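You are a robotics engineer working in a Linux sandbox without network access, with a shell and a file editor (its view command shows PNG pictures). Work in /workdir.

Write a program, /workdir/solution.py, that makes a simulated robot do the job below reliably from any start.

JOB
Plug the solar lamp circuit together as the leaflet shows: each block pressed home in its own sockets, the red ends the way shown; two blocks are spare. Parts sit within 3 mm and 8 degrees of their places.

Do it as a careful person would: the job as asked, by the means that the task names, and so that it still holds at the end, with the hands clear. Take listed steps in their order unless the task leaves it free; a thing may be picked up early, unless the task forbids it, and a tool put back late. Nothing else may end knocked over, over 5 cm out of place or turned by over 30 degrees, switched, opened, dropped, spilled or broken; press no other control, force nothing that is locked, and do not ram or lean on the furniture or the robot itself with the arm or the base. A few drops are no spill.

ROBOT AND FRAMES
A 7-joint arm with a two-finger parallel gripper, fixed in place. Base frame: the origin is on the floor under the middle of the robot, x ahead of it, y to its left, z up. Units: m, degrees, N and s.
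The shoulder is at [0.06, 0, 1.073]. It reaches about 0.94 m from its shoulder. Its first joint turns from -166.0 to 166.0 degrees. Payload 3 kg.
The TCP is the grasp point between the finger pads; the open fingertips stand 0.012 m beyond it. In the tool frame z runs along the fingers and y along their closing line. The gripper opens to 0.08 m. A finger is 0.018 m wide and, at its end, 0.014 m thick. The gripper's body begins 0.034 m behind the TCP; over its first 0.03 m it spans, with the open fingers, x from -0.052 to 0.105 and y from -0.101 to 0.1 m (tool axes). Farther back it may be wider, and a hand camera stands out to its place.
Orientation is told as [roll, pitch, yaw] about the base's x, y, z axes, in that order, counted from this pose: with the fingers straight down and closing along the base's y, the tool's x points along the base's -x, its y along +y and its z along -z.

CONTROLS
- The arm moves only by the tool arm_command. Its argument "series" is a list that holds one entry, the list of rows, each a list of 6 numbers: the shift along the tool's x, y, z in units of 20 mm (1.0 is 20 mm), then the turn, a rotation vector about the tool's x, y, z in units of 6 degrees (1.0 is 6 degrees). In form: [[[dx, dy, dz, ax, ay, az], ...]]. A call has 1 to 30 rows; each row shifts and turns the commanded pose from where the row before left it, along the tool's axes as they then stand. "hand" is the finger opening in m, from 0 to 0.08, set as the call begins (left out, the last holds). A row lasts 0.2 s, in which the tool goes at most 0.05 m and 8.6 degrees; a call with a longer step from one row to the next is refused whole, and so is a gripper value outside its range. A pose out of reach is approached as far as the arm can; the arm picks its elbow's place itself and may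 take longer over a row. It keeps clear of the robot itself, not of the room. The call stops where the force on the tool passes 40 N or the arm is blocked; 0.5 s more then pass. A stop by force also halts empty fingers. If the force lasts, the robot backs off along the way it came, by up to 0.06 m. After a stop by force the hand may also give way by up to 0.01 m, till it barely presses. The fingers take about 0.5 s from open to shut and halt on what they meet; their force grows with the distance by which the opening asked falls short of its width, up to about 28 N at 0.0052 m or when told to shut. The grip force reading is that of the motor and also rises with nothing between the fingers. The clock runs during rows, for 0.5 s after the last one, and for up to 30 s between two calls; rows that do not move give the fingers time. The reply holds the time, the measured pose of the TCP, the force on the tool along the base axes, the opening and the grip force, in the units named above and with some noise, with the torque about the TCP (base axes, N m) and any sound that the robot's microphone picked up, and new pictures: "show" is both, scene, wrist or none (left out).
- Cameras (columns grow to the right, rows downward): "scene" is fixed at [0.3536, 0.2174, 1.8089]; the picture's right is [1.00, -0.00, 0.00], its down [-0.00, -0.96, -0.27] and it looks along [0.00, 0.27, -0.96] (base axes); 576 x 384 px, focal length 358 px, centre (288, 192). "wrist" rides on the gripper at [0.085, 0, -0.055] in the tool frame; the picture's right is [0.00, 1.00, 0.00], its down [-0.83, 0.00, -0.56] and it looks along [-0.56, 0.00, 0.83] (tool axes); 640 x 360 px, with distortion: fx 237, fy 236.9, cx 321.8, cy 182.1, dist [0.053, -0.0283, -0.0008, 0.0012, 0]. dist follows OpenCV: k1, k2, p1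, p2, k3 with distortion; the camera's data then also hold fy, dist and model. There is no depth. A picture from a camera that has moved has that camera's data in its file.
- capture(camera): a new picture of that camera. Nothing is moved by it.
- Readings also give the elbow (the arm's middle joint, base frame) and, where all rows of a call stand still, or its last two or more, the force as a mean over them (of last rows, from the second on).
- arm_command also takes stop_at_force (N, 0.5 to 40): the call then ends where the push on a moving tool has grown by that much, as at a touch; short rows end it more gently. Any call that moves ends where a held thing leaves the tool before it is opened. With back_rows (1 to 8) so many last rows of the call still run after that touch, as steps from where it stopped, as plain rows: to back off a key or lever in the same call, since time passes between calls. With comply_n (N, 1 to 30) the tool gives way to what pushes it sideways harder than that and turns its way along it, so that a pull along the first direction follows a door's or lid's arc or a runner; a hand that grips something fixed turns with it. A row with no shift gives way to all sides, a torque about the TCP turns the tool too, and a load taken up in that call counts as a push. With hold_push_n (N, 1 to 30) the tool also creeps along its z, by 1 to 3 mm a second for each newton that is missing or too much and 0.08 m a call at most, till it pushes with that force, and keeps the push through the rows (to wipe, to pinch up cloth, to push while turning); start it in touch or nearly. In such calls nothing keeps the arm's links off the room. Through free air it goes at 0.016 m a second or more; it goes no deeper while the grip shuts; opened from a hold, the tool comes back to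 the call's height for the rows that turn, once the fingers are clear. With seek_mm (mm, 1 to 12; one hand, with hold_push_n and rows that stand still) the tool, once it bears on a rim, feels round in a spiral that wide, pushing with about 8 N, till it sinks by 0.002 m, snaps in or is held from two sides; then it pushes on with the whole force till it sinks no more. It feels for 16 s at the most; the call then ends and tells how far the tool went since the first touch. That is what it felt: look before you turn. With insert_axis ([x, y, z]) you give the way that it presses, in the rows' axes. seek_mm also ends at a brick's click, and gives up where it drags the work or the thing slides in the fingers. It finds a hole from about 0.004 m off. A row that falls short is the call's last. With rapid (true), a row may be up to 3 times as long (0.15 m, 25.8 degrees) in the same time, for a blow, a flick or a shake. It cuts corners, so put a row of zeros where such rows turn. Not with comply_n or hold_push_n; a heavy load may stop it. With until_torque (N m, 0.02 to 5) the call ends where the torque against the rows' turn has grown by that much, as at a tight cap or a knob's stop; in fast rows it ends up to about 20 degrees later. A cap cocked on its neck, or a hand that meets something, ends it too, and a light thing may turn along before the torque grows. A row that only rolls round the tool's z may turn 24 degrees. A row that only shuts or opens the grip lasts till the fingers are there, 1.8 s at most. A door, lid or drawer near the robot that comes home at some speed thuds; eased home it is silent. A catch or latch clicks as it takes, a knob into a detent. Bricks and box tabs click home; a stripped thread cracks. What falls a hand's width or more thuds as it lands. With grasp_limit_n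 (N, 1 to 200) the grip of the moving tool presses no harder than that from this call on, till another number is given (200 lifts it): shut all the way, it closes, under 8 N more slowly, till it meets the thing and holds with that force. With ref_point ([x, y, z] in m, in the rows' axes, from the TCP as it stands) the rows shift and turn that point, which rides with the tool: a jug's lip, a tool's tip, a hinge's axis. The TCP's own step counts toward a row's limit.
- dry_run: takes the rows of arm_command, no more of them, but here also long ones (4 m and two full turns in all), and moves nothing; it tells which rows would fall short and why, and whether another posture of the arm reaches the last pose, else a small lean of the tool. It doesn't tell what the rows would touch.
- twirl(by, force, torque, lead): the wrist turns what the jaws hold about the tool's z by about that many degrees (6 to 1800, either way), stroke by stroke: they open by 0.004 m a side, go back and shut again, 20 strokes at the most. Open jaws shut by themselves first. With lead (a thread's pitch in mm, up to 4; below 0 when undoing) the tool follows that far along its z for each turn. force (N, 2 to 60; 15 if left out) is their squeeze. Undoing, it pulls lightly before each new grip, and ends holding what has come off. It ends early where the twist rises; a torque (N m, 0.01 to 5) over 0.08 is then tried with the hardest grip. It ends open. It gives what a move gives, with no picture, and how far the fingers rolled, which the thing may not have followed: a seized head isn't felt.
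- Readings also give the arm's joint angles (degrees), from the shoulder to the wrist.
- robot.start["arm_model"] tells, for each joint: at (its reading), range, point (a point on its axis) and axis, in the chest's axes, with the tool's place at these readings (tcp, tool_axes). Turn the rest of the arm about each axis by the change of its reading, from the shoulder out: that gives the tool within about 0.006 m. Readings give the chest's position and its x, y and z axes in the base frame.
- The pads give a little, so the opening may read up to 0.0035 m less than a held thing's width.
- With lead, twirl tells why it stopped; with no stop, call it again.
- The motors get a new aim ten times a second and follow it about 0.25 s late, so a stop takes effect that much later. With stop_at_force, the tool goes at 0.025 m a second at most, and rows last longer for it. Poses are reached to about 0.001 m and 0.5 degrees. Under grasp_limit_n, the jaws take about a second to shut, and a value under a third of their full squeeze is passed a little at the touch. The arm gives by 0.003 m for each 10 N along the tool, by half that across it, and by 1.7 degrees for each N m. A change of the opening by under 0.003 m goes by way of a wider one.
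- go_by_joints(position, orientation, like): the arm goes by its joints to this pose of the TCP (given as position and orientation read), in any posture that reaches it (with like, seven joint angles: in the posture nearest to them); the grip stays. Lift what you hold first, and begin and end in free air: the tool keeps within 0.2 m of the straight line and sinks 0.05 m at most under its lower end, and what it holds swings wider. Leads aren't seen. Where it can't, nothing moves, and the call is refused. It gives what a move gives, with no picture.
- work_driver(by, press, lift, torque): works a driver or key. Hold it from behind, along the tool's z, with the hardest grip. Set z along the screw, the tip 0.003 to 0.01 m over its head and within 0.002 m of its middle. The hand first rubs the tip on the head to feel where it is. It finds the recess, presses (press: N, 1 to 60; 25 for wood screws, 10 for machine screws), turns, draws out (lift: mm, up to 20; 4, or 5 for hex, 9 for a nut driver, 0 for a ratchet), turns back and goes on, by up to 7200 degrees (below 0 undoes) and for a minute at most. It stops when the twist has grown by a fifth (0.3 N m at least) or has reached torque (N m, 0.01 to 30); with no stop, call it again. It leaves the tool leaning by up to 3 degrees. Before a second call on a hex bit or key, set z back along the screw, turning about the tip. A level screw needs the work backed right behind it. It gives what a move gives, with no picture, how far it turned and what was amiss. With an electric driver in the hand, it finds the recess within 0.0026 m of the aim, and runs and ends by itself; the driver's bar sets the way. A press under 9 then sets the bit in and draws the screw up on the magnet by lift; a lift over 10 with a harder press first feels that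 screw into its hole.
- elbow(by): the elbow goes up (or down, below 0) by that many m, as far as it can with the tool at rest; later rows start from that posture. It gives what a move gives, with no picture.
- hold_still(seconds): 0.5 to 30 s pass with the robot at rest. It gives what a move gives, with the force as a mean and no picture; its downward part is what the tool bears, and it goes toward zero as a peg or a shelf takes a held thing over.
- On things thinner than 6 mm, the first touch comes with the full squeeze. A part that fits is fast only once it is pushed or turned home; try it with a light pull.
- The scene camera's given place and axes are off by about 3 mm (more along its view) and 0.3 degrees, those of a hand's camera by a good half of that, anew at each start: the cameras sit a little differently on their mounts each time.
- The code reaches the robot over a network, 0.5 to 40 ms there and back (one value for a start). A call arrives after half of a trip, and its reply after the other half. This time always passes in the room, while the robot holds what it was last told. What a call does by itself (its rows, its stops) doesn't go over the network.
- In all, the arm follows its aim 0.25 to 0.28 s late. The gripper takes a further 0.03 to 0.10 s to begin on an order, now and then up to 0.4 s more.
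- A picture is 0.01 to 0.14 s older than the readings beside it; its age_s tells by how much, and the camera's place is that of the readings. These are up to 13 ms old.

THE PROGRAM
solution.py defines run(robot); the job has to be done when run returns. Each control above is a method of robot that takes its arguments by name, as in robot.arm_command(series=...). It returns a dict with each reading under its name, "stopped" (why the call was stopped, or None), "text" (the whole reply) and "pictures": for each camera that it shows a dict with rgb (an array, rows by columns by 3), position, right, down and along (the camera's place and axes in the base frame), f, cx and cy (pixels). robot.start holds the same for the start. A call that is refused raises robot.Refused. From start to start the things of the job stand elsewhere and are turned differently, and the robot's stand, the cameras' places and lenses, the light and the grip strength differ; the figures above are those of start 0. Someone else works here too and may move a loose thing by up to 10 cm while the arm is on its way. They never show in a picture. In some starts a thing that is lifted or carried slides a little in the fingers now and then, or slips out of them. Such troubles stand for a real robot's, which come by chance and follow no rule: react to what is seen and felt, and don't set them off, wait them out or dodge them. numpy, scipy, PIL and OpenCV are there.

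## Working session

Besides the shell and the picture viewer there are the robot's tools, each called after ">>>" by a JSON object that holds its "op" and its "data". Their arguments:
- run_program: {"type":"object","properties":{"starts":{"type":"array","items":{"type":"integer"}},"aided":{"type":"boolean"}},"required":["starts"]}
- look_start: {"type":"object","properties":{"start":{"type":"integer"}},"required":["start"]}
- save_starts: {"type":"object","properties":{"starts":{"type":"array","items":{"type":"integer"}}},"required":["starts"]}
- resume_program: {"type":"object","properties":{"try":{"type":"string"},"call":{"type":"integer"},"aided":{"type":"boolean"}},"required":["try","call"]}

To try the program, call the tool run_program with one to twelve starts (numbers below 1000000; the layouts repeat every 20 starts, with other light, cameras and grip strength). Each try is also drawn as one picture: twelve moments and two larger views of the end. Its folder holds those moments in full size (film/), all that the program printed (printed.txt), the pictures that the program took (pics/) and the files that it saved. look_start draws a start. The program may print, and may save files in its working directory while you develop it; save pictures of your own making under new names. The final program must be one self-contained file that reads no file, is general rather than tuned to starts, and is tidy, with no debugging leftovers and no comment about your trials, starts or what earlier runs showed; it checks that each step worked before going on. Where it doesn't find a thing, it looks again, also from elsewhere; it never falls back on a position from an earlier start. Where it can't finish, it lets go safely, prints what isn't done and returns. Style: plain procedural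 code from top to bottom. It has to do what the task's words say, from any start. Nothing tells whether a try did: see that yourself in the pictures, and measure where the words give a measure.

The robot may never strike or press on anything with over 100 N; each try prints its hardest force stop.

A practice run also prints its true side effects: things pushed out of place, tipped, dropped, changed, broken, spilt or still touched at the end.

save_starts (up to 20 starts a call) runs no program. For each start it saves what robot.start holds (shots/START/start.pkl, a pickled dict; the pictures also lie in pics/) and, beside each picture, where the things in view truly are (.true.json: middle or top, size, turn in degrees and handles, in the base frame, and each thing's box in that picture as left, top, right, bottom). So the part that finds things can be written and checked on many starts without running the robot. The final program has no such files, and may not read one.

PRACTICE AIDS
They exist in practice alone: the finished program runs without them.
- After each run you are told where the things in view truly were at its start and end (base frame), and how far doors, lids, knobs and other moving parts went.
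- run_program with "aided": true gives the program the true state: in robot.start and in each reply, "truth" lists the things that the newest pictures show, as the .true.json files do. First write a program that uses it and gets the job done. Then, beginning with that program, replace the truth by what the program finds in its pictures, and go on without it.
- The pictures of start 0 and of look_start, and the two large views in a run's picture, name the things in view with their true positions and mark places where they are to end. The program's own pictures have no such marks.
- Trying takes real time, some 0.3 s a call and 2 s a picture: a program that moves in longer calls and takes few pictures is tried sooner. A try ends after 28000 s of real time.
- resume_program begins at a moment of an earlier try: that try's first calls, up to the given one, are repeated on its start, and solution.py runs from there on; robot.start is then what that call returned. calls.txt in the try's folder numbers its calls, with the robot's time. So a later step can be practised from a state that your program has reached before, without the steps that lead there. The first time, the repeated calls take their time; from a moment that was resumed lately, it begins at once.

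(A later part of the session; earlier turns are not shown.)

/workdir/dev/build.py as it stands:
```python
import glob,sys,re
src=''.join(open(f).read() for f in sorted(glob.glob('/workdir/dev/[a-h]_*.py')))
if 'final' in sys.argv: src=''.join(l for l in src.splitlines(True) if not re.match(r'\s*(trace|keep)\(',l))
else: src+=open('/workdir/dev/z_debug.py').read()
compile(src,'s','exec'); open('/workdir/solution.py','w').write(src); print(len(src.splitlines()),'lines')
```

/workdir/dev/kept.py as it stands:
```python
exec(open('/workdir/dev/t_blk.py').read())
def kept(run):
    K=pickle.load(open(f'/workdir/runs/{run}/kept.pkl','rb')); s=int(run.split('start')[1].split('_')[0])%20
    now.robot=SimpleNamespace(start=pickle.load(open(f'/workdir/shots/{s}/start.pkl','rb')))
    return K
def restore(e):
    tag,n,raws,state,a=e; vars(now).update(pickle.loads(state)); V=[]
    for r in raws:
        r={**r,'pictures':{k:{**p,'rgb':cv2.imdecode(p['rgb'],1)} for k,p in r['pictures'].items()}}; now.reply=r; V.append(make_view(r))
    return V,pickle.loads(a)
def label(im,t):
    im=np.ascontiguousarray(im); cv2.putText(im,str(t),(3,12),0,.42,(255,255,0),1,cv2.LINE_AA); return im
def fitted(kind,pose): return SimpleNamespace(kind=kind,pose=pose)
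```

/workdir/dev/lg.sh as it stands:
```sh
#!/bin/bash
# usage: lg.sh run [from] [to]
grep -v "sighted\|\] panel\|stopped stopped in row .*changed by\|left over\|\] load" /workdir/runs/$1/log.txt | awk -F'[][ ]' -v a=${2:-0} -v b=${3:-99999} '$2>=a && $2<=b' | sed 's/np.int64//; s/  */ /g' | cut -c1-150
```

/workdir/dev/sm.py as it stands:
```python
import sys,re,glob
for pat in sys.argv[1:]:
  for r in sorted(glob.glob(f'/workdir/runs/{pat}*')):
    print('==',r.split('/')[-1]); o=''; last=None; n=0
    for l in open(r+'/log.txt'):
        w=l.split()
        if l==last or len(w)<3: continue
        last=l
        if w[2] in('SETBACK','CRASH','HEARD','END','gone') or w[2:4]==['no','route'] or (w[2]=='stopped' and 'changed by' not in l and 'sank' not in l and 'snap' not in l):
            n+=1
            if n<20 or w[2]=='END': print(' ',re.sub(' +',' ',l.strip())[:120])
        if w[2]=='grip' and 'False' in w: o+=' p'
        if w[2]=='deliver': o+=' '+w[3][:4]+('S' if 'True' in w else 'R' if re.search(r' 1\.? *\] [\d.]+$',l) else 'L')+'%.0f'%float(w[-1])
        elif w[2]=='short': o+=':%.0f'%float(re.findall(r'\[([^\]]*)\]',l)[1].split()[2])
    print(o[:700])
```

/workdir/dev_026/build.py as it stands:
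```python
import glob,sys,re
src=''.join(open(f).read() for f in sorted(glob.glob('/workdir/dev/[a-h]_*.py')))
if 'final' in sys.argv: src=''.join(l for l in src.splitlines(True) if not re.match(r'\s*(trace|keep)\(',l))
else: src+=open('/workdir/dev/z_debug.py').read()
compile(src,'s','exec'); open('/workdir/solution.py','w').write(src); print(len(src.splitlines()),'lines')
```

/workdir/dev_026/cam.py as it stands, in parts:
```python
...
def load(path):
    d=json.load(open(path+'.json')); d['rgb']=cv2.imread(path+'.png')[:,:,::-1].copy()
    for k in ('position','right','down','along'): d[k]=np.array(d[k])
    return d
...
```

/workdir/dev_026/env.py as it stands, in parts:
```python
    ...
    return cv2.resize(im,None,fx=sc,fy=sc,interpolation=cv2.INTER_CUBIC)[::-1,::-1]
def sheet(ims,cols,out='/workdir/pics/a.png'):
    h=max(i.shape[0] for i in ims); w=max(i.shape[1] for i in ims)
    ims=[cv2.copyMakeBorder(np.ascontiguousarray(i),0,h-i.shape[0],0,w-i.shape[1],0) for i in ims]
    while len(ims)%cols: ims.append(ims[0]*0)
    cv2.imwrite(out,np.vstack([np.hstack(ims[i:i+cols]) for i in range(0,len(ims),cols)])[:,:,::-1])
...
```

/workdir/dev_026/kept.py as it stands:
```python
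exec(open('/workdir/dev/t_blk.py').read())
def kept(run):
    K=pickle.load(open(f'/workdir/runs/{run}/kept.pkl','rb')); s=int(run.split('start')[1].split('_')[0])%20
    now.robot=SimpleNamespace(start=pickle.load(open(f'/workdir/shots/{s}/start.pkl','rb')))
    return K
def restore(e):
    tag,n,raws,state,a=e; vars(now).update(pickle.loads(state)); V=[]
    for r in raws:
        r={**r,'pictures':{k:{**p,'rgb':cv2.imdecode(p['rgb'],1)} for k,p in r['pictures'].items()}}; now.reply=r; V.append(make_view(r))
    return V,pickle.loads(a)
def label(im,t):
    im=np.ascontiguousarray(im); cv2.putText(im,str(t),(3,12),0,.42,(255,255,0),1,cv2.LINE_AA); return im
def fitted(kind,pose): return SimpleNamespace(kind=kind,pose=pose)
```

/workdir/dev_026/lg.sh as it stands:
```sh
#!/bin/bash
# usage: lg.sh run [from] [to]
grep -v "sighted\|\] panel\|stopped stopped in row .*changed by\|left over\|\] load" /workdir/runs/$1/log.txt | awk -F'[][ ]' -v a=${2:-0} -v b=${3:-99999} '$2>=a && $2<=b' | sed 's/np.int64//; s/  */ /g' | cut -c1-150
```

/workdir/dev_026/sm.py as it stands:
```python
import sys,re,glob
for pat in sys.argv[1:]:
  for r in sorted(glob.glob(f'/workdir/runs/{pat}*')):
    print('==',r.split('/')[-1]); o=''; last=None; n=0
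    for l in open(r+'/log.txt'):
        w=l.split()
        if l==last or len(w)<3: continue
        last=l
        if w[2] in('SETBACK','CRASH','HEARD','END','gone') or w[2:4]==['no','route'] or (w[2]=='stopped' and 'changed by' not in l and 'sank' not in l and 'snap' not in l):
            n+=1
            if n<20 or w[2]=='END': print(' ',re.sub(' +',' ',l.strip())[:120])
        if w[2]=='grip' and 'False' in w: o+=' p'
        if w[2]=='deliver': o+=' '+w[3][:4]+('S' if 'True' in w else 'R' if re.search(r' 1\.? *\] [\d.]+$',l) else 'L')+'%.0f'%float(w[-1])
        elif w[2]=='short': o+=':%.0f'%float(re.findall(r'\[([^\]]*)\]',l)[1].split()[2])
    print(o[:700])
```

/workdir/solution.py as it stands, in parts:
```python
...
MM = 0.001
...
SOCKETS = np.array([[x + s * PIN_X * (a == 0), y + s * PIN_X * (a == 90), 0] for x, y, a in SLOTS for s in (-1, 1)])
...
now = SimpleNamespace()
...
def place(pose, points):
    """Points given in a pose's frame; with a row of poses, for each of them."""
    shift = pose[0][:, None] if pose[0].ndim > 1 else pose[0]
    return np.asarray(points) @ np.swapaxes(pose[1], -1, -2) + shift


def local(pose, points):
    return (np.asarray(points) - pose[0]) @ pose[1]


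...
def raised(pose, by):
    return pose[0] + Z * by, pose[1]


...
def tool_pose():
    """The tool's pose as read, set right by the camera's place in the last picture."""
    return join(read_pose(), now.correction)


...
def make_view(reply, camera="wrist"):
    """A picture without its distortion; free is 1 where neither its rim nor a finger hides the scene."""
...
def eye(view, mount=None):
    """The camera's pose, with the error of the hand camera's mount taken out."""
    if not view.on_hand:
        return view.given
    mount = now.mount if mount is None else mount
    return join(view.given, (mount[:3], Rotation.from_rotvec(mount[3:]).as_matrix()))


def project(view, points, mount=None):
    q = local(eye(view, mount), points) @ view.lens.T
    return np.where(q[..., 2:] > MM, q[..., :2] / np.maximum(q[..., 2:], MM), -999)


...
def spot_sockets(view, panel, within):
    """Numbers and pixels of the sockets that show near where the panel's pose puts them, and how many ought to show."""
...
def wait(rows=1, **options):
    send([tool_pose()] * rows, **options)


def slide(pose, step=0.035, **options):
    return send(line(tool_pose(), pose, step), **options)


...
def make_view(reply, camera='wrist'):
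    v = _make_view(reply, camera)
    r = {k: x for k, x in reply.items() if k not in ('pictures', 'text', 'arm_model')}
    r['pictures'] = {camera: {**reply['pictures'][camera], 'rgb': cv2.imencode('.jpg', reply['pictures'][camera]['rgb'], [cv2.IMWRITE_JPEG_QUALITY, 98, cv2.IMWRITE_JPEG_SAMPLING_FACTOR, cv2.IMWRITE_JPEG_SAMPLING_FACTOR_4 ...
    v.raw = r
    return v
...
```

```bash
cd /workdir; python3 dev/sm.py 027; dev/lg.sh 027_start92 90 420 | grep -v "seated\|sockets"
```

```text
== 027_start42
  [539 1103s] END cpu 189 left 0
 linkS1:0 linkS1:0 linkS0:0 linkS0:0 linkR65:1 linkS1:-0 p linkL30:0 linkR65:-1 linkS1:-0 diodS0:0 solaS15:12:0 fuseS1:0 capaS10:0 lampL30:0 lampR65:4:-4 lampS1:13:0 resiS1:12:0
== 027_start47
  [387 784s] END cpu 157 left 0
 linkS1:0 linkS1:12:0 linkS1:0 linkS3:13:1 linkS0:12:0 linkS21:13:1 diodS0:0 solaS14:12:0 fuseS5:0 capaS0:12:1 lampS1:0 resiS1:0
== 027_start50
  [196 405s] SETBACK the link block has slid in the fingers
  [457 915s] END cpu 180 left 0
 linkS0:0 linkS1:0 linkS1:0 linkS1:0 linkS11:0 linkS0 linkS1:-0 diodS1:0 solaS1:1 fuseS0:0 capaS6:0 lampS4:13:0 p resiL29:0 resiR65:8:-6 resiS1:0
== 027_start51
  [327 684s] SETBACK the solar block isn't where it was
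  [341 714s] SETBACK the solar block isn't where it was
  [381 801s] no route [0.305 0.082 0.063]
  [592 1231s] END cpu 220 left 0
 linkS0:0 linkS5:0 linkS16:-0 linkS1:13:0 linkS1:12:0 linkL5:1 linkR60:-1 linkS11:0 diodS0:0 solaL33:-0 p solaL15:0 solaL50:-0 solaR60:8:-5 solaS2:0 fuseS14:0 capaS0:13:1 lampS10:0 resiS0:12:0
== 027_start53
  [250 501s] SETBACK the diode block has slid in the fingers
  [357 718s] stopped stopped in row 6: the held thing left the tool; the commanded pose is now the measured one [-0.4, 0.7
  [357 718s] SETBACK the lift was stopped
  [610 1222s] END cpu 215 left 0
 linkS1:0 linkS1:0 linkS0:13:0 linkS0:-0 linkS1:0 linkR37:8:-4 linkS1:11:-0 diodS0 diodS1:-0 p solaL25:-1 solaR69:-1 solaS0:0 fuseL1:0 fuseR64:-1 fuseS1:0 capaS25:12:-0 lampS0:0 p resiL30:0 resiR65:0 resiS1:12:1
== 027_start59
  [481 978s] END cpu 173 left 0
 linkS5:-0 linkS5:-0 linkS5:-0 linkS0:1 linkS20:-0 linkL24:-0 linkS60:0 diodS1:0 solaS1:13:1 fuseS10:0 capaL10:1 capaR40:-1 capaS0:1 lampS63:12:-0 resiS1:12:0
== 027_start64
  [531 1079s] END cpu 189 left 0
 linkS0:0 linkS1:12:0 linkS1:1 linkS0:0 linkS4:0 p linkL15:1 linkR60:-1 linkS1:-1 p diodL0:-1 diodR40:-0 diodS0:0 solaS6:0 fuseS0:0 capaS0:0 lampS0:0 resiL10:-0 resiS40:12:0
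== 027_start92
  [252 510s] stopped stopped in row 10: the held thing left the tool; the commanded pose is now the measured one [-0.4, -0
  [252 510s] SETBACK the arm was stopped on its way
  [394 809s] SETBACK the panel isn't where it was
  [407 838s] SETBACK the panel isn't where it was
  [419 867s] SETBACK the panel isn't where it was
  [485 999s] HEARD thud, thud
  [509 1042s] SETBACK no diode block is to be seen
  [529 1084s] SETBACK no diode block is to be seen
  [546 1126s] SETBACK no diode block is to be seen
  [564 1168s] SETBACK no diode block is to be seen
  [584 1212s] SETBACK no diode block is to be seen
  [603 1255s] SETBACK no diode block is to be seen
  [624 1300s] SETBACK no diode block is to be seen
  [642 1350s] SETBACK no diode block is to be seen
  [662 1401s] SETBACK no diode block is to be seen
  [680 1443s] SETBACK no diode block is to be seen
  [700 1486s] SETBACK no diode block is to be seen
  [718 1524s] SETBACK no diode block is to be seen
  [739 1570s] SETBACK no diode block is to be seen
  [854 1857s] END cpu 614 left 6
 linkS1:-0 linkS1:-0 linkS5:0 linkS1:0 linkL11:0 linkL7:0 linkR70 linkR70:13:-1 linkS2:1 linkL25:-0 linkL55:-0 linkR45 linkR45 linkR45 linkR48:-1 linkS1:-0
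[92 200s] inspected link 7.6 [-0.148 -0.012 0.003] [ 0. -0. 1.] -124.8
[95 206s] grasp True [ 0.8 -0.6 -0. 5. ] 0.026 [-4.4 -0. 4.6] -2.2
[95 206s] hover link 10.4 1560 [-0.073 -0.099 0. ]
[99 214s] grip link True 5 0.013 0.014 20.0 [-0.038 -0.628 -0.094]
[101 217s] held link 91 [ 0. -0.2 0.5] far 5 [ 0.4 -0.5 1.3]
[101 217s] deliver link True [ 0.06 -0.061 0.011] [0. 0. 1.] 4.7
[105 228s] held link 97 [ 0. -0.1 -1. ] far 3 [-0.1 -0. -2.2]
[107 232s] held link 93 [-0. -0.1 -1.4] far 8 [-0.4 0.2 -3.1]
[110 239s] short link [ 0.2 -0.4 0.3] True None
[110 239s] short link [ 0.2 -0.4 0.3] True None
[111 240s] snapped None
[124 264s] inspected link 9.0 [-0.31 -0.033 0.003] [0. 0. 1.] -17.3
[126 273s] grasp True [-0.297 -0.955 -0. 0. ] 0.026 [0. 0. 5.] -2.4
[126 273s] hover link 9.8 1662 [-0.068 -0.273 0. ]
[130 280s] grip link True 0 0.014 0.014 20.0 [ 0.738 0.346 -0.517]
[132 283s] held link 66 [ 0.4 0.3 -2.3] far 20 [ 1.3 -0.3 -3.7]
[132 283s] deliver link True [-0.089 -0.03 0.011] [0. 0. 1.] 1.3
[134 286s] held link 45 [ 0.4 0.4 -0.3] far 13 [ 1.1 -0.1 -0.5]
[136 290s] held link 63 [ 0.4 0.3 -0.6] far 14 [ 1.5 -0.6 -1.7]
[140 297s] short link [-0.3 -0.5 0.3] True : the force on the tool changed b
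[140 297s] short link [-0.3 -0.5 0.3] True : the force on the tool changed b
[141 298s] snapped None
[152 317s] inspected link 5.9 [ 0.136 -0.051 -0.015] [ 0. 1. -0.] -148.2
[155 336s] drag link [44. 0. 0.] 0.0
[173 362s] dragged [41.7 0.3 0.3] [-2.4 1.5 3.3] None
[181 376s] inspected link 8.0 [ 0.155 -0.03 -0.015] [-0. 1. 0.] -148.7
[187 387s] inspected link 7.5 [ 0.155 -0.03 -0.015] [-0. 1. -0.] -148.5
[190 396s] grasp True [ -0.9 -0.5 -0. -10. ] 0.042 [5.7 0. 9.2] -0.551
[190 396s] hover link 8.1 2527 [ 0.115 -0.192 0. ]
[194 403s] grip link True -10 0.029 0.03 20.3 [ 0.609 -0.299 0.314]
[196 406s] held link 82 [ 0.3 -0.3 1.4] far 25 [ 1.7 -1.2 3. ]
[196 406s] deliver link False [ 0.25 -0.13 -0.015] [0. 1. 0.] 10.8
[202 420s] short link [-1.3 0.4 0.2] True : the force on the tool changed b
[214 438s] inspected link 8.2 [ 0.249 -0.128 -0.015] [-0. 1. 0.] -115.4
[218 450s] grasp True [-0.4 -0.9 -0. -5. ] 0.036 [ 0.9 0. 10. ] -0.349
[218 450s] hover link 8.5 2302 [ 0.279 -0.309 0. ]
[222 457s] grip link True -5 0.03 0.03 20.2 [ 0.098 -0.423 0.273]
[224 460s] held link 59 [ 0.1 -0.6 -0.4] far 27 [ 1.7 -1.9 3.5]
[224 460s] deliver link False [ 0.23 -0.13 -0.015] [0. 1. 0.] 7.0
[230 472s] short link [1.1 1.7 0.2] True : the force on the tool changed b
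[240 489s] inspected link 8.8 [ 0.229 -0.132 -0.015] [0. 1. 0.] -97.5
[243 494s] grasp True [ 0.1 1. -0. -20. ] 0.042 [-6. 0. 12.8] 0.163
[243 494s] hover link 11.1 2256 [-0.554 0.348 0. ]
[247 501s] grip link True -20 0.029 0.03 20.1 [ 0.081 0.353 -0.027]
[249 504s] held link 121 [ 0. -0.7 0. ] far 35 [ 2.7 -2.6 0.7]
[249 504s] deliver link False [-0.244 -0.08 0.009] [0. 0. 1.] 69.6
[252 510s] stopped stopped in row 10: the held thing left the tool; the commanded pose is now the measured one [-0.4, -0.8, 0.0]
[252 510s] SETBACK the arm was stopped on its way
[260 524s] rolled link 4.6 6.6
[269 542s] inspected link 8.1 [ 0.183 -0.118 -0.015] [-0. 1. -0.] -72.2
[272 546s] grasp True [ -0.3 1. 0. -20. ] 0.042 [-6. -0. 12.8] 0.283
[272 546s] hover link 9.2 2238 [-0.691 0.097 0. ]
[276 554s] grip link True -20 0.029 0.03 20.3 [ 0.104 0.209 -0.696]
[278 557s] held link 110 [ 0.3 -0.4 0.4] far 42 [ 3.2 -2.5 0.7]
[278 557s] deliver link False [-0.244 -0.08 0.009] [0. 0. 1.] 69.6
[282 567s] held link 150 [ 0. 0.4 -0.3] far 14 [-2.7 2.2 -2. ]
[284 572s] held link 144 [ 0.1 0.4 -0.1] far 20 [-1.2 0.6 -5.2]
[287 576s] short link [ 0.6 0. 12.7] True the force on the tool changed by
[288 591s] short link [ 8.2 2.1 -0.6] True None
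[301 614s] inspected link 8.7 [-0.253 -0.08 0.004] [-0.013 0.02 1. ] -45.6
[303 621s] grasp True [-0.715 -0.699 -0.02 0. ] 0.026 [ 0. -0. 5.] -2.3
[303 621s] hover link 9.4 1696 [-0.093 0.18 0. ]
[307 628s] grip link True 0 0.014 0.014 19.7 [ 0.224 -0.111 -0.18 ]
[309 631s] held link -27 [ 0. 0.1 -0.3] far 105 [ 1.5 10.3 -2.4]
[309 631s] deliver link True [-0.029 -0.03 0.011] [0. 0. 1.] 2.1
[312 636s] held link 30 [-0.2 -0.2 -0.3] far 41 [-0.3 3. 0.5]
[314 640s] held link 89 [-0. -0. 0.] far 0 [ 0. -0. -0.]
[317 647s] short link [ 1. -0.3 1.3] True : the force on the tool changed b
[317 647s] short link [ 1. -0.3 1.3] True : the force on the tool changed b
[318 648s] snapped None
[330 670s] inspected link 3.7 [ 0.33 0.2 -0.02] [ 0. 0. -1.] 106.2
[332 677s] grasp True [ -0.3 1. 0. -25. ] 0.042 [3.2 0. 6.8] -1.3
[332 677s] hover link 5.3 2841 [-0.123 -0.241 0. ]
[336 685s] grip link True -25 0.03 0.03 20.0 [-0. 0.2 -1.1]
[338 688s] held link 127 [0.7 0.1 0.6] far 19 [ 1.6 -0.6 2.3]
[338 688s] deliver link False [ 0.18 -0.13 -0.011] [ 0. 0. -1.] 25.4
[344 705s] short link [-0.2 0.1 -0.4] True : the force on the tool changed b
[356 723s] inspected link 6.6 [ 0.179 -0.13 -0.011] [ 0. 0. -1.] -128.0
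[359 736s] grasp True [ 0.8 -0.6 -0. -35. ] 0.026 [-2.5 0. 13.9] -0.73
[359 736s] hover link 6.1 1980 [1.4 0.2 0. ]
[363 744s] grip link True -35 0.013 0.014 20.2 [-0.278 -0.399 -0.55 ]
[365 746s] held link 63 [ 0.3 0.1 -0.5] far 5 [ 0.6 -0.2 -1.5]
[365 746s] deliver link False [-0.2 -0.14 -0.007] [-1. 0. 0.] 55.3
[370 761s] short link [-0.6 0.8 -0.5] True : the force on the tool changed b
[381 780s] inspected link 7.8 [-0.201 -0.138 -0.007] [-1. 0. -0.] -37.7
[384 788s] grasp True [ 0.3 1. 0. 45. ] 0.026 [-1.8 0. 15.9] -0.117
[384 788s] hover link 7.2 976 [-0.373 -0.269 0. ]
[388 795s] grip link True 45 0.013 0.014 19.6 [0.552 0.389 0.116]
[390 798s] held link 73 [-0.2 -0.1 0.4] far 6 [-1.7 1.7 -2. ]
[390 798s] deliver link False [ 0.294 -0.08 0.009] [0. 0. 1.] 45.2
[392 804s] held link 61 [ 0.4 0.2 -0.6] far 4 [ 0.1 -0.2 -3.6]
[394 809s] SETBACK the panel isn't where it was
[402 826s] held link 25 [ 0.3 0.4 -0.4] far 50 [1.7 1. 0. ]
[402 826s] deliver link False [ 0.294 -0.08 0.009] [0. 0. 1.] 45.0
[405 834s] held link 63 [ 0.5 0.5 -0.4] far 16 [1.1 0.9 2.7]
[407 838s] SETBACK the panel isn't where it was
[415 857s] held link 66 [ 0.4 0.5 -0.7] far 11 [1.7 0. 1.5]
[415 857s] deliver link False [ 0.294 -0.08 0.009] [0. 0. 1.] 44.6
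[417 862s] held link 39 [ 0.5 0.9 -1.4] far 39 [1.3 1.9 4.9]
[419 867s] SETBACK the panel isn't where it was
```

View /workdir/runs/027_start92/film.png

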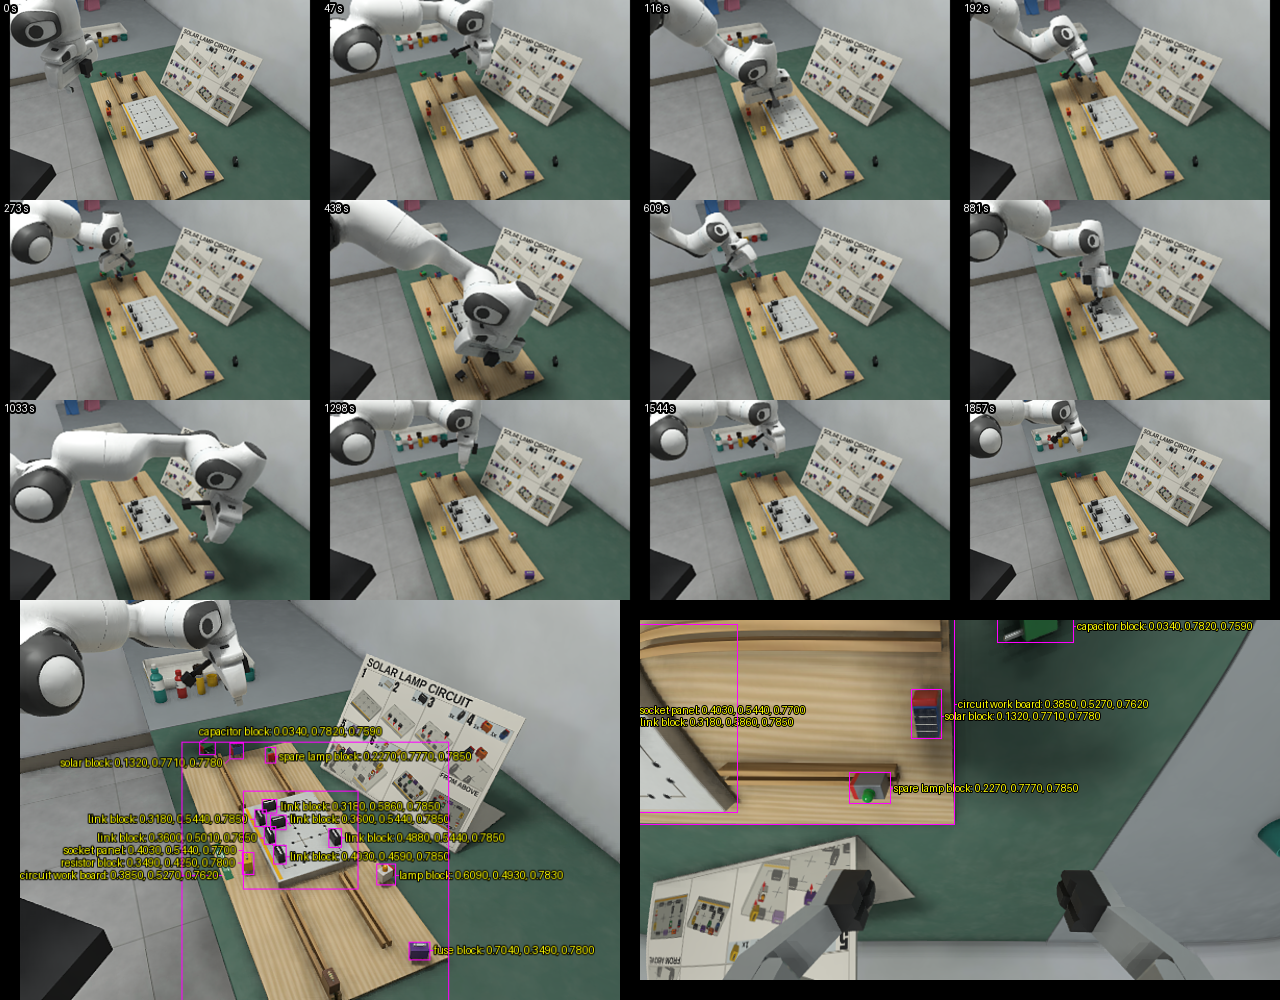

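```bash
cd /workdir; dev/lg.sh 027_start92 420 512; grep -n "sockets\|\] panel" runs/027_start92/log.txt | awk -F'[][ ]' '$2>=385 && $2<=430' | cut -c1-140; ls -la runs/027_start92/kept.pkl; grep -h "grip " runs/027_start*/log.txt | awk '{print $(NF-3)}' | head -0; for r in runs/027_start*; do echo $r $(grep -m1 "\] grip" $r/log.txt | cut -c1-60); done
```

```text
[427 883s] held link 57 [-0.1 -0. 0.1] far 7 [ 2.1 -0.5 8.2]
[427 883s] deliver link False [ 0.277 -0.08 0.009] [0. 0. 1.] 47.9
[429 889s] held link 73 [ 0. 0. -0.] far 4 [1.3 0.3 8.4]
[431 893s] sockets 0 5
[431 893s] held link 37 [ 0.1 0. -0.2] far -2 [-0.9 0.3 -2.8]
[434 900s] short link [ 1.3 1. -0.6] True None
[434 900s] short link [ 1.3 1. -0.6] True None
[445 917s] inspected link 8.6 [ 0.277 -0.08 0.004] [-0.001 -0.024 1. ] 134.0
[448 930s] grasp True [0.719 0.695 0.024 0. ] 0.026 [-0. 0. 5.] -2.3
[448 930s] hover link 9.1 1720 [0.072 0.212 0. ]
[452 937s] grip link True 0 0.014 0.014 20.0 [0.462 0.299 0.028]
[454 940s] held link 59 [-0.1 -0.8 -0.9] far 24 [ 0.9 -1.6 -1.5]
[454 940s] deliver link True [0.061 0.059 0.011] [0. 0. 1.] 0.563
[457 948s] held link 76 [-0.1 -0.8 -0.6] far 18 [ 0.8 -1.6 -1.2]
[459 952s] held link 73 [-0.2 -0.7 -0.4] far 16 [ 0.7 -1.5 -1.2]
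[462 959s] short link [-0.2 -0.3 -0.2] True : the force on the tool changed b
[462 959s] short link [-0.2 -0.3 -0.2] True : the force on the tool changed b
[463 960s] snapped None
[467 967s] seated link 10.0 1915 0
[476 981s] inspected diode 6.9 [-0.088 -0.149 0.003] [-0. -0. 1.] -50.3
[478 991s] grasp True [-0.8 -0.6 0. 10. ] 0.03 [-0.9 0. 4.9] -2.4
[478 991s] hover diode 6.8 1898 [-0.406 -0.158 0. ]
[482 998s] grip diode True 10 0.018 0.018 19.7 [-0.338 -0.215 0.118]
[485 999s] HEARD thud, thud
[509 1042s] leaflet [-0.029 0.221 -0.031] 0.919
[509 1042s] SETBACK no diode block is to be seen
247:[394 809s] sockets 0 15
249:[402 826s] panel 56 0.112 [-0.2  0.2 -1.7  0. ]
254:[407 838s] sockets 0 15
256:[415 857s] panel 55 0.123 [-0.038 -0.193  0.879  0.139]
261:[419 867s] sockets 0 15
263:[427 883s] panel 60 0.207 [ 0.107 -0.032 -0.169  0.121]
-rw-r--r-- 1 agent agent 13456072 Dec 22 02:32 runs/027_start92/kept.pkl
runs/027_start42 [44 109s] grip link True 0 0.014 0.014 40.0 [-0.429 -0.385
runs/027_start47 [46 113s] grip link True 0 0.013 0.014 43.3 [ 0.376 0.311 -
runs/027_start50 [42 104s] grip link True 0 0.013 0.014 40.4 [ 0.439 0.223 -
runs/027_start51 [43 108s] grip link True 0 0.013 0.014 29.4 [0.356 0.441 0.5
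runs/027_start53 [43 112s] grip link True 0 0.014 0.014 21.3 [0.317 0.135 0.5
runs/027_start59 [42 110s] grip link True -5 0.013 0.014 34.2 [ 0.35 -0.11
runs/027_start64 [46 115s] grip link True 0 0.014 0.014 33.3 [-0.433 0.352
runs/027_start92 [43 106s] grip link True 0 0.014 0.014 20.5 [-0.606 0.154 -
```

```bash
cd /workdir; sed -n 476,490p runs/027_start92/calls.txt; cat runs/027_start92/printed.txt | head; python3 - <<'E'
exec(open('/workdir/dev/kept.py').read())
import glob,json
fs=sorted(glob.glob('runs/027_start92/pics/*wrist.json'))
print(open(fs[5]).read()[:600])
K=kept('027_start92')
for e in K:
    if 476<=e[1]<=490: print(e[0],e[1],[r['clock'] for r in e[2]], [r['position'] for r in e[2]])
E
ls runs/027_start92/pics | grep png | awk -F_ '$1>=515 && $1<=560' | tr '\n' ' '
```

```text
476 980.9 s arm_command
477 985.8 s dry_run
478 990.6 s arm_command
479 993.1 s arm_command
480 994.5 s arm_command
481 996.1 s arm_command
482 997.6 s arm_command
483 999.4 s arm_command
484 1000.0 s dry_run
485 1002.2 s arm_command
486 1003.6 s arm_command
487 1004.4 s elbow
488 1004.6 s dry_run
489 1008.1 s arm_command
490 1009.3 s elbow
Setback: the arm was stopped on its way
The link block has slipped out.
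Setback: the panel isn't where it was
Setback: the panel isn't where it was
Setback: the panel isn't where it was
The diode block has slipped out.
Setback: no diode block is to be seen
Setback: no diode block is to be seen
Setback: no diode block is to be seen
Setback: no diode block is to be seen
{"position": [0.4499, 0.463, 0.9229], "right": [-0.8697, -0.4936, -0.0002], "down": [-0.4089, 0.7202, 0.5604], "along": [-0.2765, 0.4875, -0.8281], "f": 237.0, "cx": 321.8, "cy": 182.1, "fy": 236.9, "dist": [0.053, -0.0283, -0.0008, 0.0012, 0], "model": "radial", "age_s": 0.082}
inspect 476 [971.5, 975.7, 980.9] [[0.2028, 0.484, 0.8631], [0.2138, 0.5675, 0.8619], [0.1731, 0.4867, 0.8622]]
hover 478 [990.6] [[0.2346, 0.5008, 0.8395]]
517_wrist.png 520_wrist.png 523_wrist.png 526_wrist.png 529_wrist.png 536_wrist.png 540_wrist.png 543_wrist.png 545_wrist.png 547_wrist.png 549_wrist.png 551_wrist.png 554_wrist.png 557_wrist.png 559_wrist.png 
```

```bash
cd /workdir; python3 - <<'E'
import glob,json,cv2,numpy as np
exec(open('/workdir/dev/kept.py').read())
K=kept('027_start92')
e=[e for e in K if e[0]=='held' and e[1]==392][0]; restore(e)
t=e[2][0]['pictures']['wrist']['position']
fs=sorted(glob.glob('runs/027_start92/pics/*wrist.json'))
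i=[k for k,f in enumerate(fs) if np.allclose(json.load(open(f))['position'],t)][0]
d=json.load(open(fs[i+1])); d['rgb']=cv2.imread(fs[i+1].replace('json','png'))[...,::-1]
now.reply={**now.reply,'pictures':{'wrist':d}}; v=make_view(now.reply)
im=np.ascontiguousarray(v.rgb)
for s in place(now.panel,SOCKETS):
    p=project(v,s); cv2.circle(im,tuple(int(x) for x in p),3,(255,0,0),1)
print(spot_sockets(v,now.panel,4*MM)); 
c=local(now.panel,eye(v)[0]); print(c)
e=[e for e in K if e[0]=='hover' and e[1]==478][0]; V,_=restore(e)
t=e[2][0]['pictures']['wrist']['position']
i=[k for k,f in enumerate(fs) if np.allclose(json.load(open(f))['position'],t)][0]
ims=[im[...,::-1]]+[cv2.imread(fs[k].replace('json','png')) for k in (i,i+1,i+2)]
cv2.imwrite('pics/a.png',np.vstack([np.hstack(ims[:2]),np.hstack(ims[2:])]))
E
cat dev/[a-h]_*.py | grep -v "^ *trace(\|^ *keep(" > /tmp/base.py; cp /tmp/base.py solution.py; cat >> solution.py <<'E'

def run(robot):
    vars(now).update(robot=robot, reply=robot.start, correction=(np.zeros(3), np.eye(3)), snapped=False, shoulder=np.array([0.06,0,1.073]))
    print(now.reply['position'], now.reply['gripper_width'], now.reply['gripper_force'])
    slide(raised(tool_pose(), 0.067), 0.02, show='both')
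    for k in range(5):
        print(now.reply['clock'], now.reply.get('position'), now.reply.get('gripper_width'), now.reply.get('stopped'), now.reply.get('heard'), [t for t in now.reply.get('truth',[]) if 'diode' in str(t)])
        wait(1, show='both')
E
```

```text
(array([10, 14, 21]), array([[245.81473153, 216.98140288],
       [269.58434338, 215.03530091],
       [266.29561873, 218.74861553]]), 15)
[ 0.40460955 -0.0778241   0.01952526]
```

View /workdir/pics/a.png

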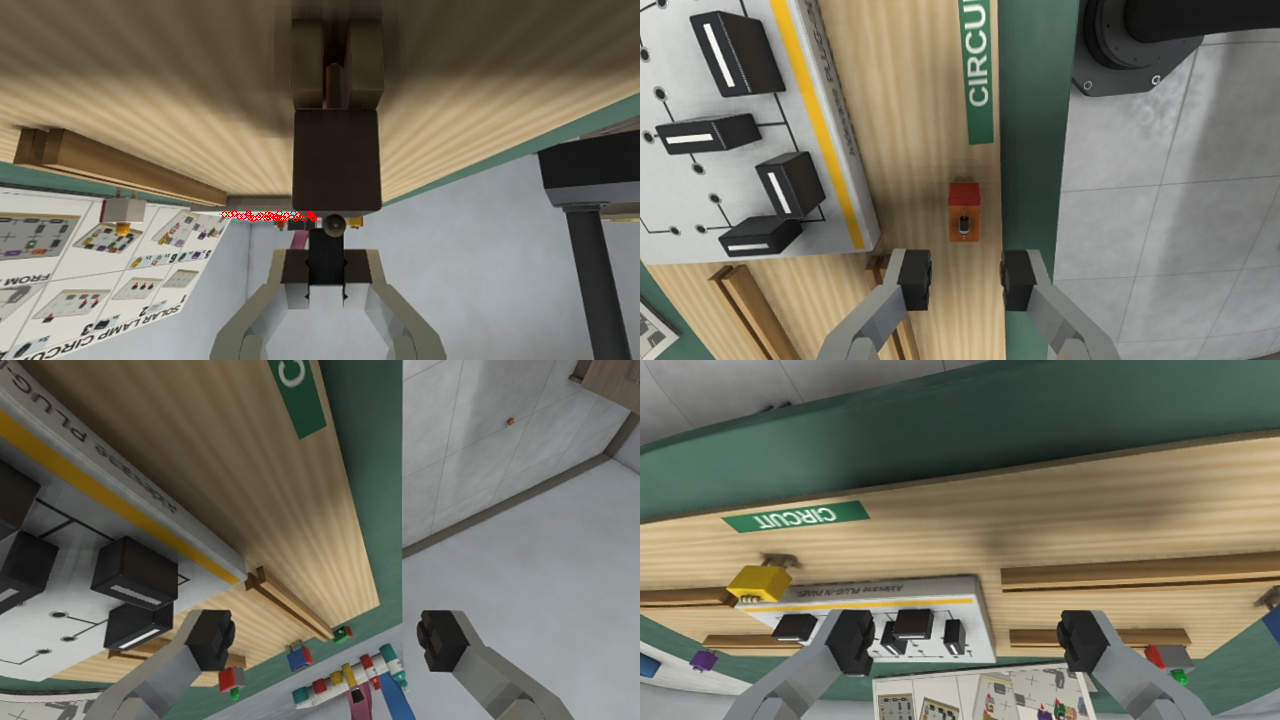

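>>> {"op": "resume_program", "data": {"try": "027_start92", "call": 482, "aided": true}}

```text
start 92: the program ran to its end; ended at 958 s after 6 calls; force stops 4, the hardest at 74 N; side effects: none; picture: runs/028_start92/film.png
truly, at the start (base frame, m): solar block middle [0.132, 0.771, 0.778], turned -134.0 degrees; diode block middle [0.235, 0.502, 0.78], turned -50.0 degrees; capacitor block middle [0.034, 0.782, 0.759], turned -117.0 degrees; fuse block middle [0.704, 0.349, 0.78], turned -159.0 degrees; resistor block middle [0.349, 0.425, 0.78], turned -55.0 degrees; lamp block middle [0.609, 0.493, 0.783], turned 57.0 degrees; link block middle [0.289, 0.641, 0.777], turned -126.0 degrees; link block middle [0.466, 0.407, 0.766], turned 32.0 degrees; link block middle [0.161, 0.74, 0.777], turned 162.0 degrees; link block middle [0.629, 0.313, 0.777], turned 135.0 degrees; link block middle [0.209, 0.547, 0.777], turned -35.0 degrees; link block middle [0.778, 0.453, 0.768], turned -74.0 degrees; circuit work board middle [0.385, 0.527, 0.762], turned -45.0 degrees; socket panel middle [0.403, 0.544, 0.77], turned -45.0 degrees; spare resistor block middle [0.59, 0.245, 0.782], turned -45.0 degrees
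truly, at the end (base frame, m): solar block middle [0.132, 0.771, 0.778], turned -134.0 degrees; diode block middle [0.235, 0.502, 0.78], turned -50.0 degrees; capacitor block middle [0.034, 0.782, 0.759], turned -117.0 degrees; fuse block middle [0.704, 0.349, 0.78], turned -159.0 degrees; resistor block middle [0.349, 0.425, 0.78], turned -55.0 degrees; lamp block middle [0.609, 0.493, 0.783], turned 57.0 degrees; link block middle [0.403, 0.459, 0.785], turned -45.0 degrees; link block middle [0.142, 0.653, 0.766], turned -49.0 degrees; link block middle [0.318, 0.586, 0.786], turned -135.0 degrees; link block middle [0.361, 0.502, 0.785], turned 135.0 degrees; link block middle [0.318, 0.544, 0.785], turned -45.0 degrees; link block middle [0.778, 0.453, 0.768], turned -74.0 degrees; circuit work board middle [0.386, 0.527, 0.762], turned -45.0 degrees
[0.1504, 0.1877, 0.8345] 0.0001 16.1
951.9 [0.1511, 0.1881, 0.9011] 0.0001 None None [{'name': 'diode block', 'centre': [0.235, 0.502, 0.78], 'size': [0.03, 0.018, 0.041], 'yaw': -50.0, 'tilt': 0, 'foot_top_z': [0.759, 0.8]}]
953.1 [0.1511, 0.1881, 0.9011] 0.0001 None None [{'name': 'diode block', 'centre': [0.235, 0.502, 0.78], 'size': [0.03, 0.018, 0.041], 'yaw': -50.0, 'tilt': 0, 'foot_top_z': [0.759, 0.8]}]
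954.2 [0.1511, 0.1881, 0.9011] 0.0001 None None [{'name': 'diode block', 'centre': [0.235, 0.502, 0.78], 'size': [0.03, 0.018, 0.041], 'yaw': -50.0, 'tilt': 0, 'foot_top_z': [0.759, 0.8]}]
955.4 [0.1511, 0.1881, 0.9011] 0.0001 None None [{'name': 'diode block', 'centre': [0.235, 0.502, 0.78], 'size': [0.03, 0.018, 0.041], 'yaw': -50.0, 'tilt': 0, 'foot_top_z': [0.759, 0.8]}]
956.6 [0.1511, 0.1881, 0.9011] 0.0001 None None [{'name': 'diode block', 'centre': [0.235, 0.502, 0.78], 'size': [0.03, 0.018, 0.041], 'yaw': -50.0, 'tilt': 0, 'foot_top_z': [0.759, 0.8]}]
```

```bash
cd /workdir; python3 dev/build.py; grep -c "slipped out" runs/0[12]*/printed.txt | grep -v ":0"; ls -d runs/01[0-9]* runs/02[0-7]* | wc -l; for r in $(grep -l "slipped out" runs/0[12]*/printed.txt | xargs -n1 dirname); do echo == $r $(grep "slipped out" $r/printed.txt); grep -n "left the tool\|HEARD" $r/log.txt | cut -c1-110| head -4; done; dev/lg.sh 027_start53 345 385; dev/lg.sh 027_start51 300 400
```

```text
1811 lines
runs/010_start0/printed.txt:1
runs/012_start0/printed.txt:1
runs/017_start23/printed.txt:1
runs/018_start29/printed.txt:1
runs/019_start24/printed.txt:3
runs/020_start32/printed.txt:1
runs/020_start33/printed.txt:2
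runs/026_start37/printed.txt:1
runs/027_start53/printed.txt:1
runs/027_start92/printed.txt:2
53
== runs/010_start0 The link block has slipped out.
107:[180 364s] stopped stopped in row 15: the held thing left the tool; the commanded pose is now the measured
== runs/012_start0 The diode block has slipped out.
178:[242 473s] HEARD pop
== runs/017_start23 The lamp block has slipped out.
353:[487 993s] HEARD pop
354:[487 995s] stopped stopped in row 5: the held thing left the tool; the commanded pose is now the measured 
404:[569 1150s] HEARD pop
== runs/018_start29 The link block has slipped out.
171:[245 505s] stopped stopped in row 16: the held thing left the tool; the commanded pose is now the measured
== runs/019_start24 The resistor block has slipped out. The resistor block has slipped out. The resistor block has slipped out.
359:[582 1205s] stopped stopped in row 6: the held thing left the tool; the commanded pose is now the measured
508:[971 2028s] stopped stopped in row 2: the held thing left the tool; the commanded pose is now the measured
518:[998 2086s] stopped stopped in row 6: the held thing left the tool; the commanded pose is now the measured
== runs/020_start32 The link block has slipped out.
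182:[301 629s] stopped stopped in row 13: the held thing left the tool; the commanded pose is now the measured
== runs/020_start33 The link block has slipped out. The resistor block has slipped out.
360:[543 1071s] stopped stopped in row 6: the held thing left the tool; the commanded pose is now the measured
== runs/026_start37 The solar block has slipped out.
186:[250 512s] stopped stopped in row 6: the held thing left the tool; the commanded pose is now the measured 
== runs/027_start53 The fuse block has slipped out.
256:[357 718s] stopped stopped in row 6: the held thing left the tool; the commanded pose is now the measured 
== runs/027_start92 The link block has slipped out. The diode block has slipped out.
166:[252 510s] stopped stopped in row 10: the held thing left the tool; the commanded pose is now the measured
303:[485 999s] HEARD thud, thud
[348 694s] inspected fuse 5.8 [0.338 0.089 0.003] [0. 0. 1.] -161.7
[352 709s] grasp True [-0.315 0.949 -0. 0. ] 0.03 [0. 0. 5.] -2.4
[352 709s] hover fuse 5.4 2049 [0.115 0.116 0. ]
[356 716s] grip fuse True 0 0.018 0.018 20.7 [-0.898 -0.244 -0.564]
[357 718s] stopped stopped in row 6: the held thing left the tool; the commanded pose is now the measured one [-0.4, 0.7, 0.7]
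[357 718s] SETBACK the lift was stopped
[366 732s] rolled fuse 4.2 5.6
[374 748s] inspected fuse 6.8 [ 0.395 0.049 -0.022] [-0. -1. 0.] 22.4
[377 755s] grasp True [-0.925 -0.381 0. 0. ] 0.042 [-4. 0. 7.5] -1.4
[377 755s] hover fuse 6.6 2048 [-0.22 0.514 0. ]
[381 764s] grip fuse True 0 0.03 0.03 21.1 [-0.845 -0.61 -0.183]
[383 766s] held fuse 61 [-0.3 -0. 0.9] far 12 [-2.1 1.3 -5.4]
[383 766s] deliver fuse False [-0.14 -0.14 -0.013] [ 0. -1. 0.] 0.543
[300 614s] inspected solar 3.4 [-0.442 -0.037 -0.019] [-0.229 -0.054 -0.972] 131.5
[302 623s] grasp True [ -0.8 -0.7 0.1 -25. ] 0.03 [-0.5 -0. 8.5] -1.8
[302 623s] hover solar 4.2 1962 [-0.943 -0.397 0. ]
[306 631s] grip solar True -25 0.018 0.018 28.9 [ 0.267 0.869 -0.723]
[308 634s] held solar 29 [ 0.3 0.3 -0.5] far 56 [ 3.9 -0.4 -8.9]
[308 634s] deliver solar False [ 0.41 0.03 -0.019] [ 0. 0. -1.] 33.2
[313 652s] short solar [-0.9 0.5 -0.2] True : the force on the tool changed b
[323 669s] inspected solar 5.3 [ 0.408 0.029 -0.019] [ 0. 0. -1.] 131.8
[327 684s] grasp True [ -0.7 -0.7 -0. -35. ] 0.03 [-2.5 0. 13.9] -0.73
[327 684s] hover solar 4.8 2249 [-2.8 2.9 0. ]
[327 684s] SETBACK the solar block isn't where it was
[337 700s] inspected solar 6.2 [ 0.407 0.03 -0.019] [ 0. 0. -1.] 131.0
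[341 714s] grasp True [ -0.8 -0.7 -0. -35. ] 0.03 [-2.5 0. 13.9] -0.659
[341 714s] hover solar 4.3 2148 [-3.3 3.1 0. ]
[341 714s] SETBACK the solar block isn't where it was
[351 731s] inspected solar 6.0 [ 0.408 0.029 -0.019] [ 0. 0. -1.] 128.3
[354 748s] grasp False [ -0.6 0.8 0. -15. ] 0.039 [1.3 0. 4.8] -0.158
[354 748s] hover solar 5.9 2477 [0.083 0.293 0. ]
[360 758s] grip solar False -15 0.03 0.03 29.2 [-0.355 0.511 0.064]
[362 761s] deliver solar False [ 0.31 0.09 -0.01] [ 0. 0. -1.] 15.0
[368 779s] short solar [-1. -0.7 0.1] True : the force on the tool changed b
[381 801s] inspected solar 6.6 [ 0.311 0.09 -0.01 ] [ 0. 0. -1.] 142.4
[381 801s] no route [0.305 0.082 0.063]
[383 812s] grasp True [ -0.8 0.6 0. -40. ] 0.036 [-1.2 0. 14.1] 0.97
[383 812s] hover solar 7.1 3632 [ 0.26 -0.207 0. ]
[388 822s] grip solar True -40 0.029 0.03 28.0 [-0.829 0.453 -0.202]
[390 824s] held solar 108 [ 0. -0.3 -0.1] far 9 [ 0.8 -1.2 -1.6]
[390 824s] deliver solar False [ 0.46 0. -0.022] [ 0. -1. 0.] 50.0
[396 841s] short solar [ 0.2 -0.3 -0.2] True : the force on the tool changed b
```

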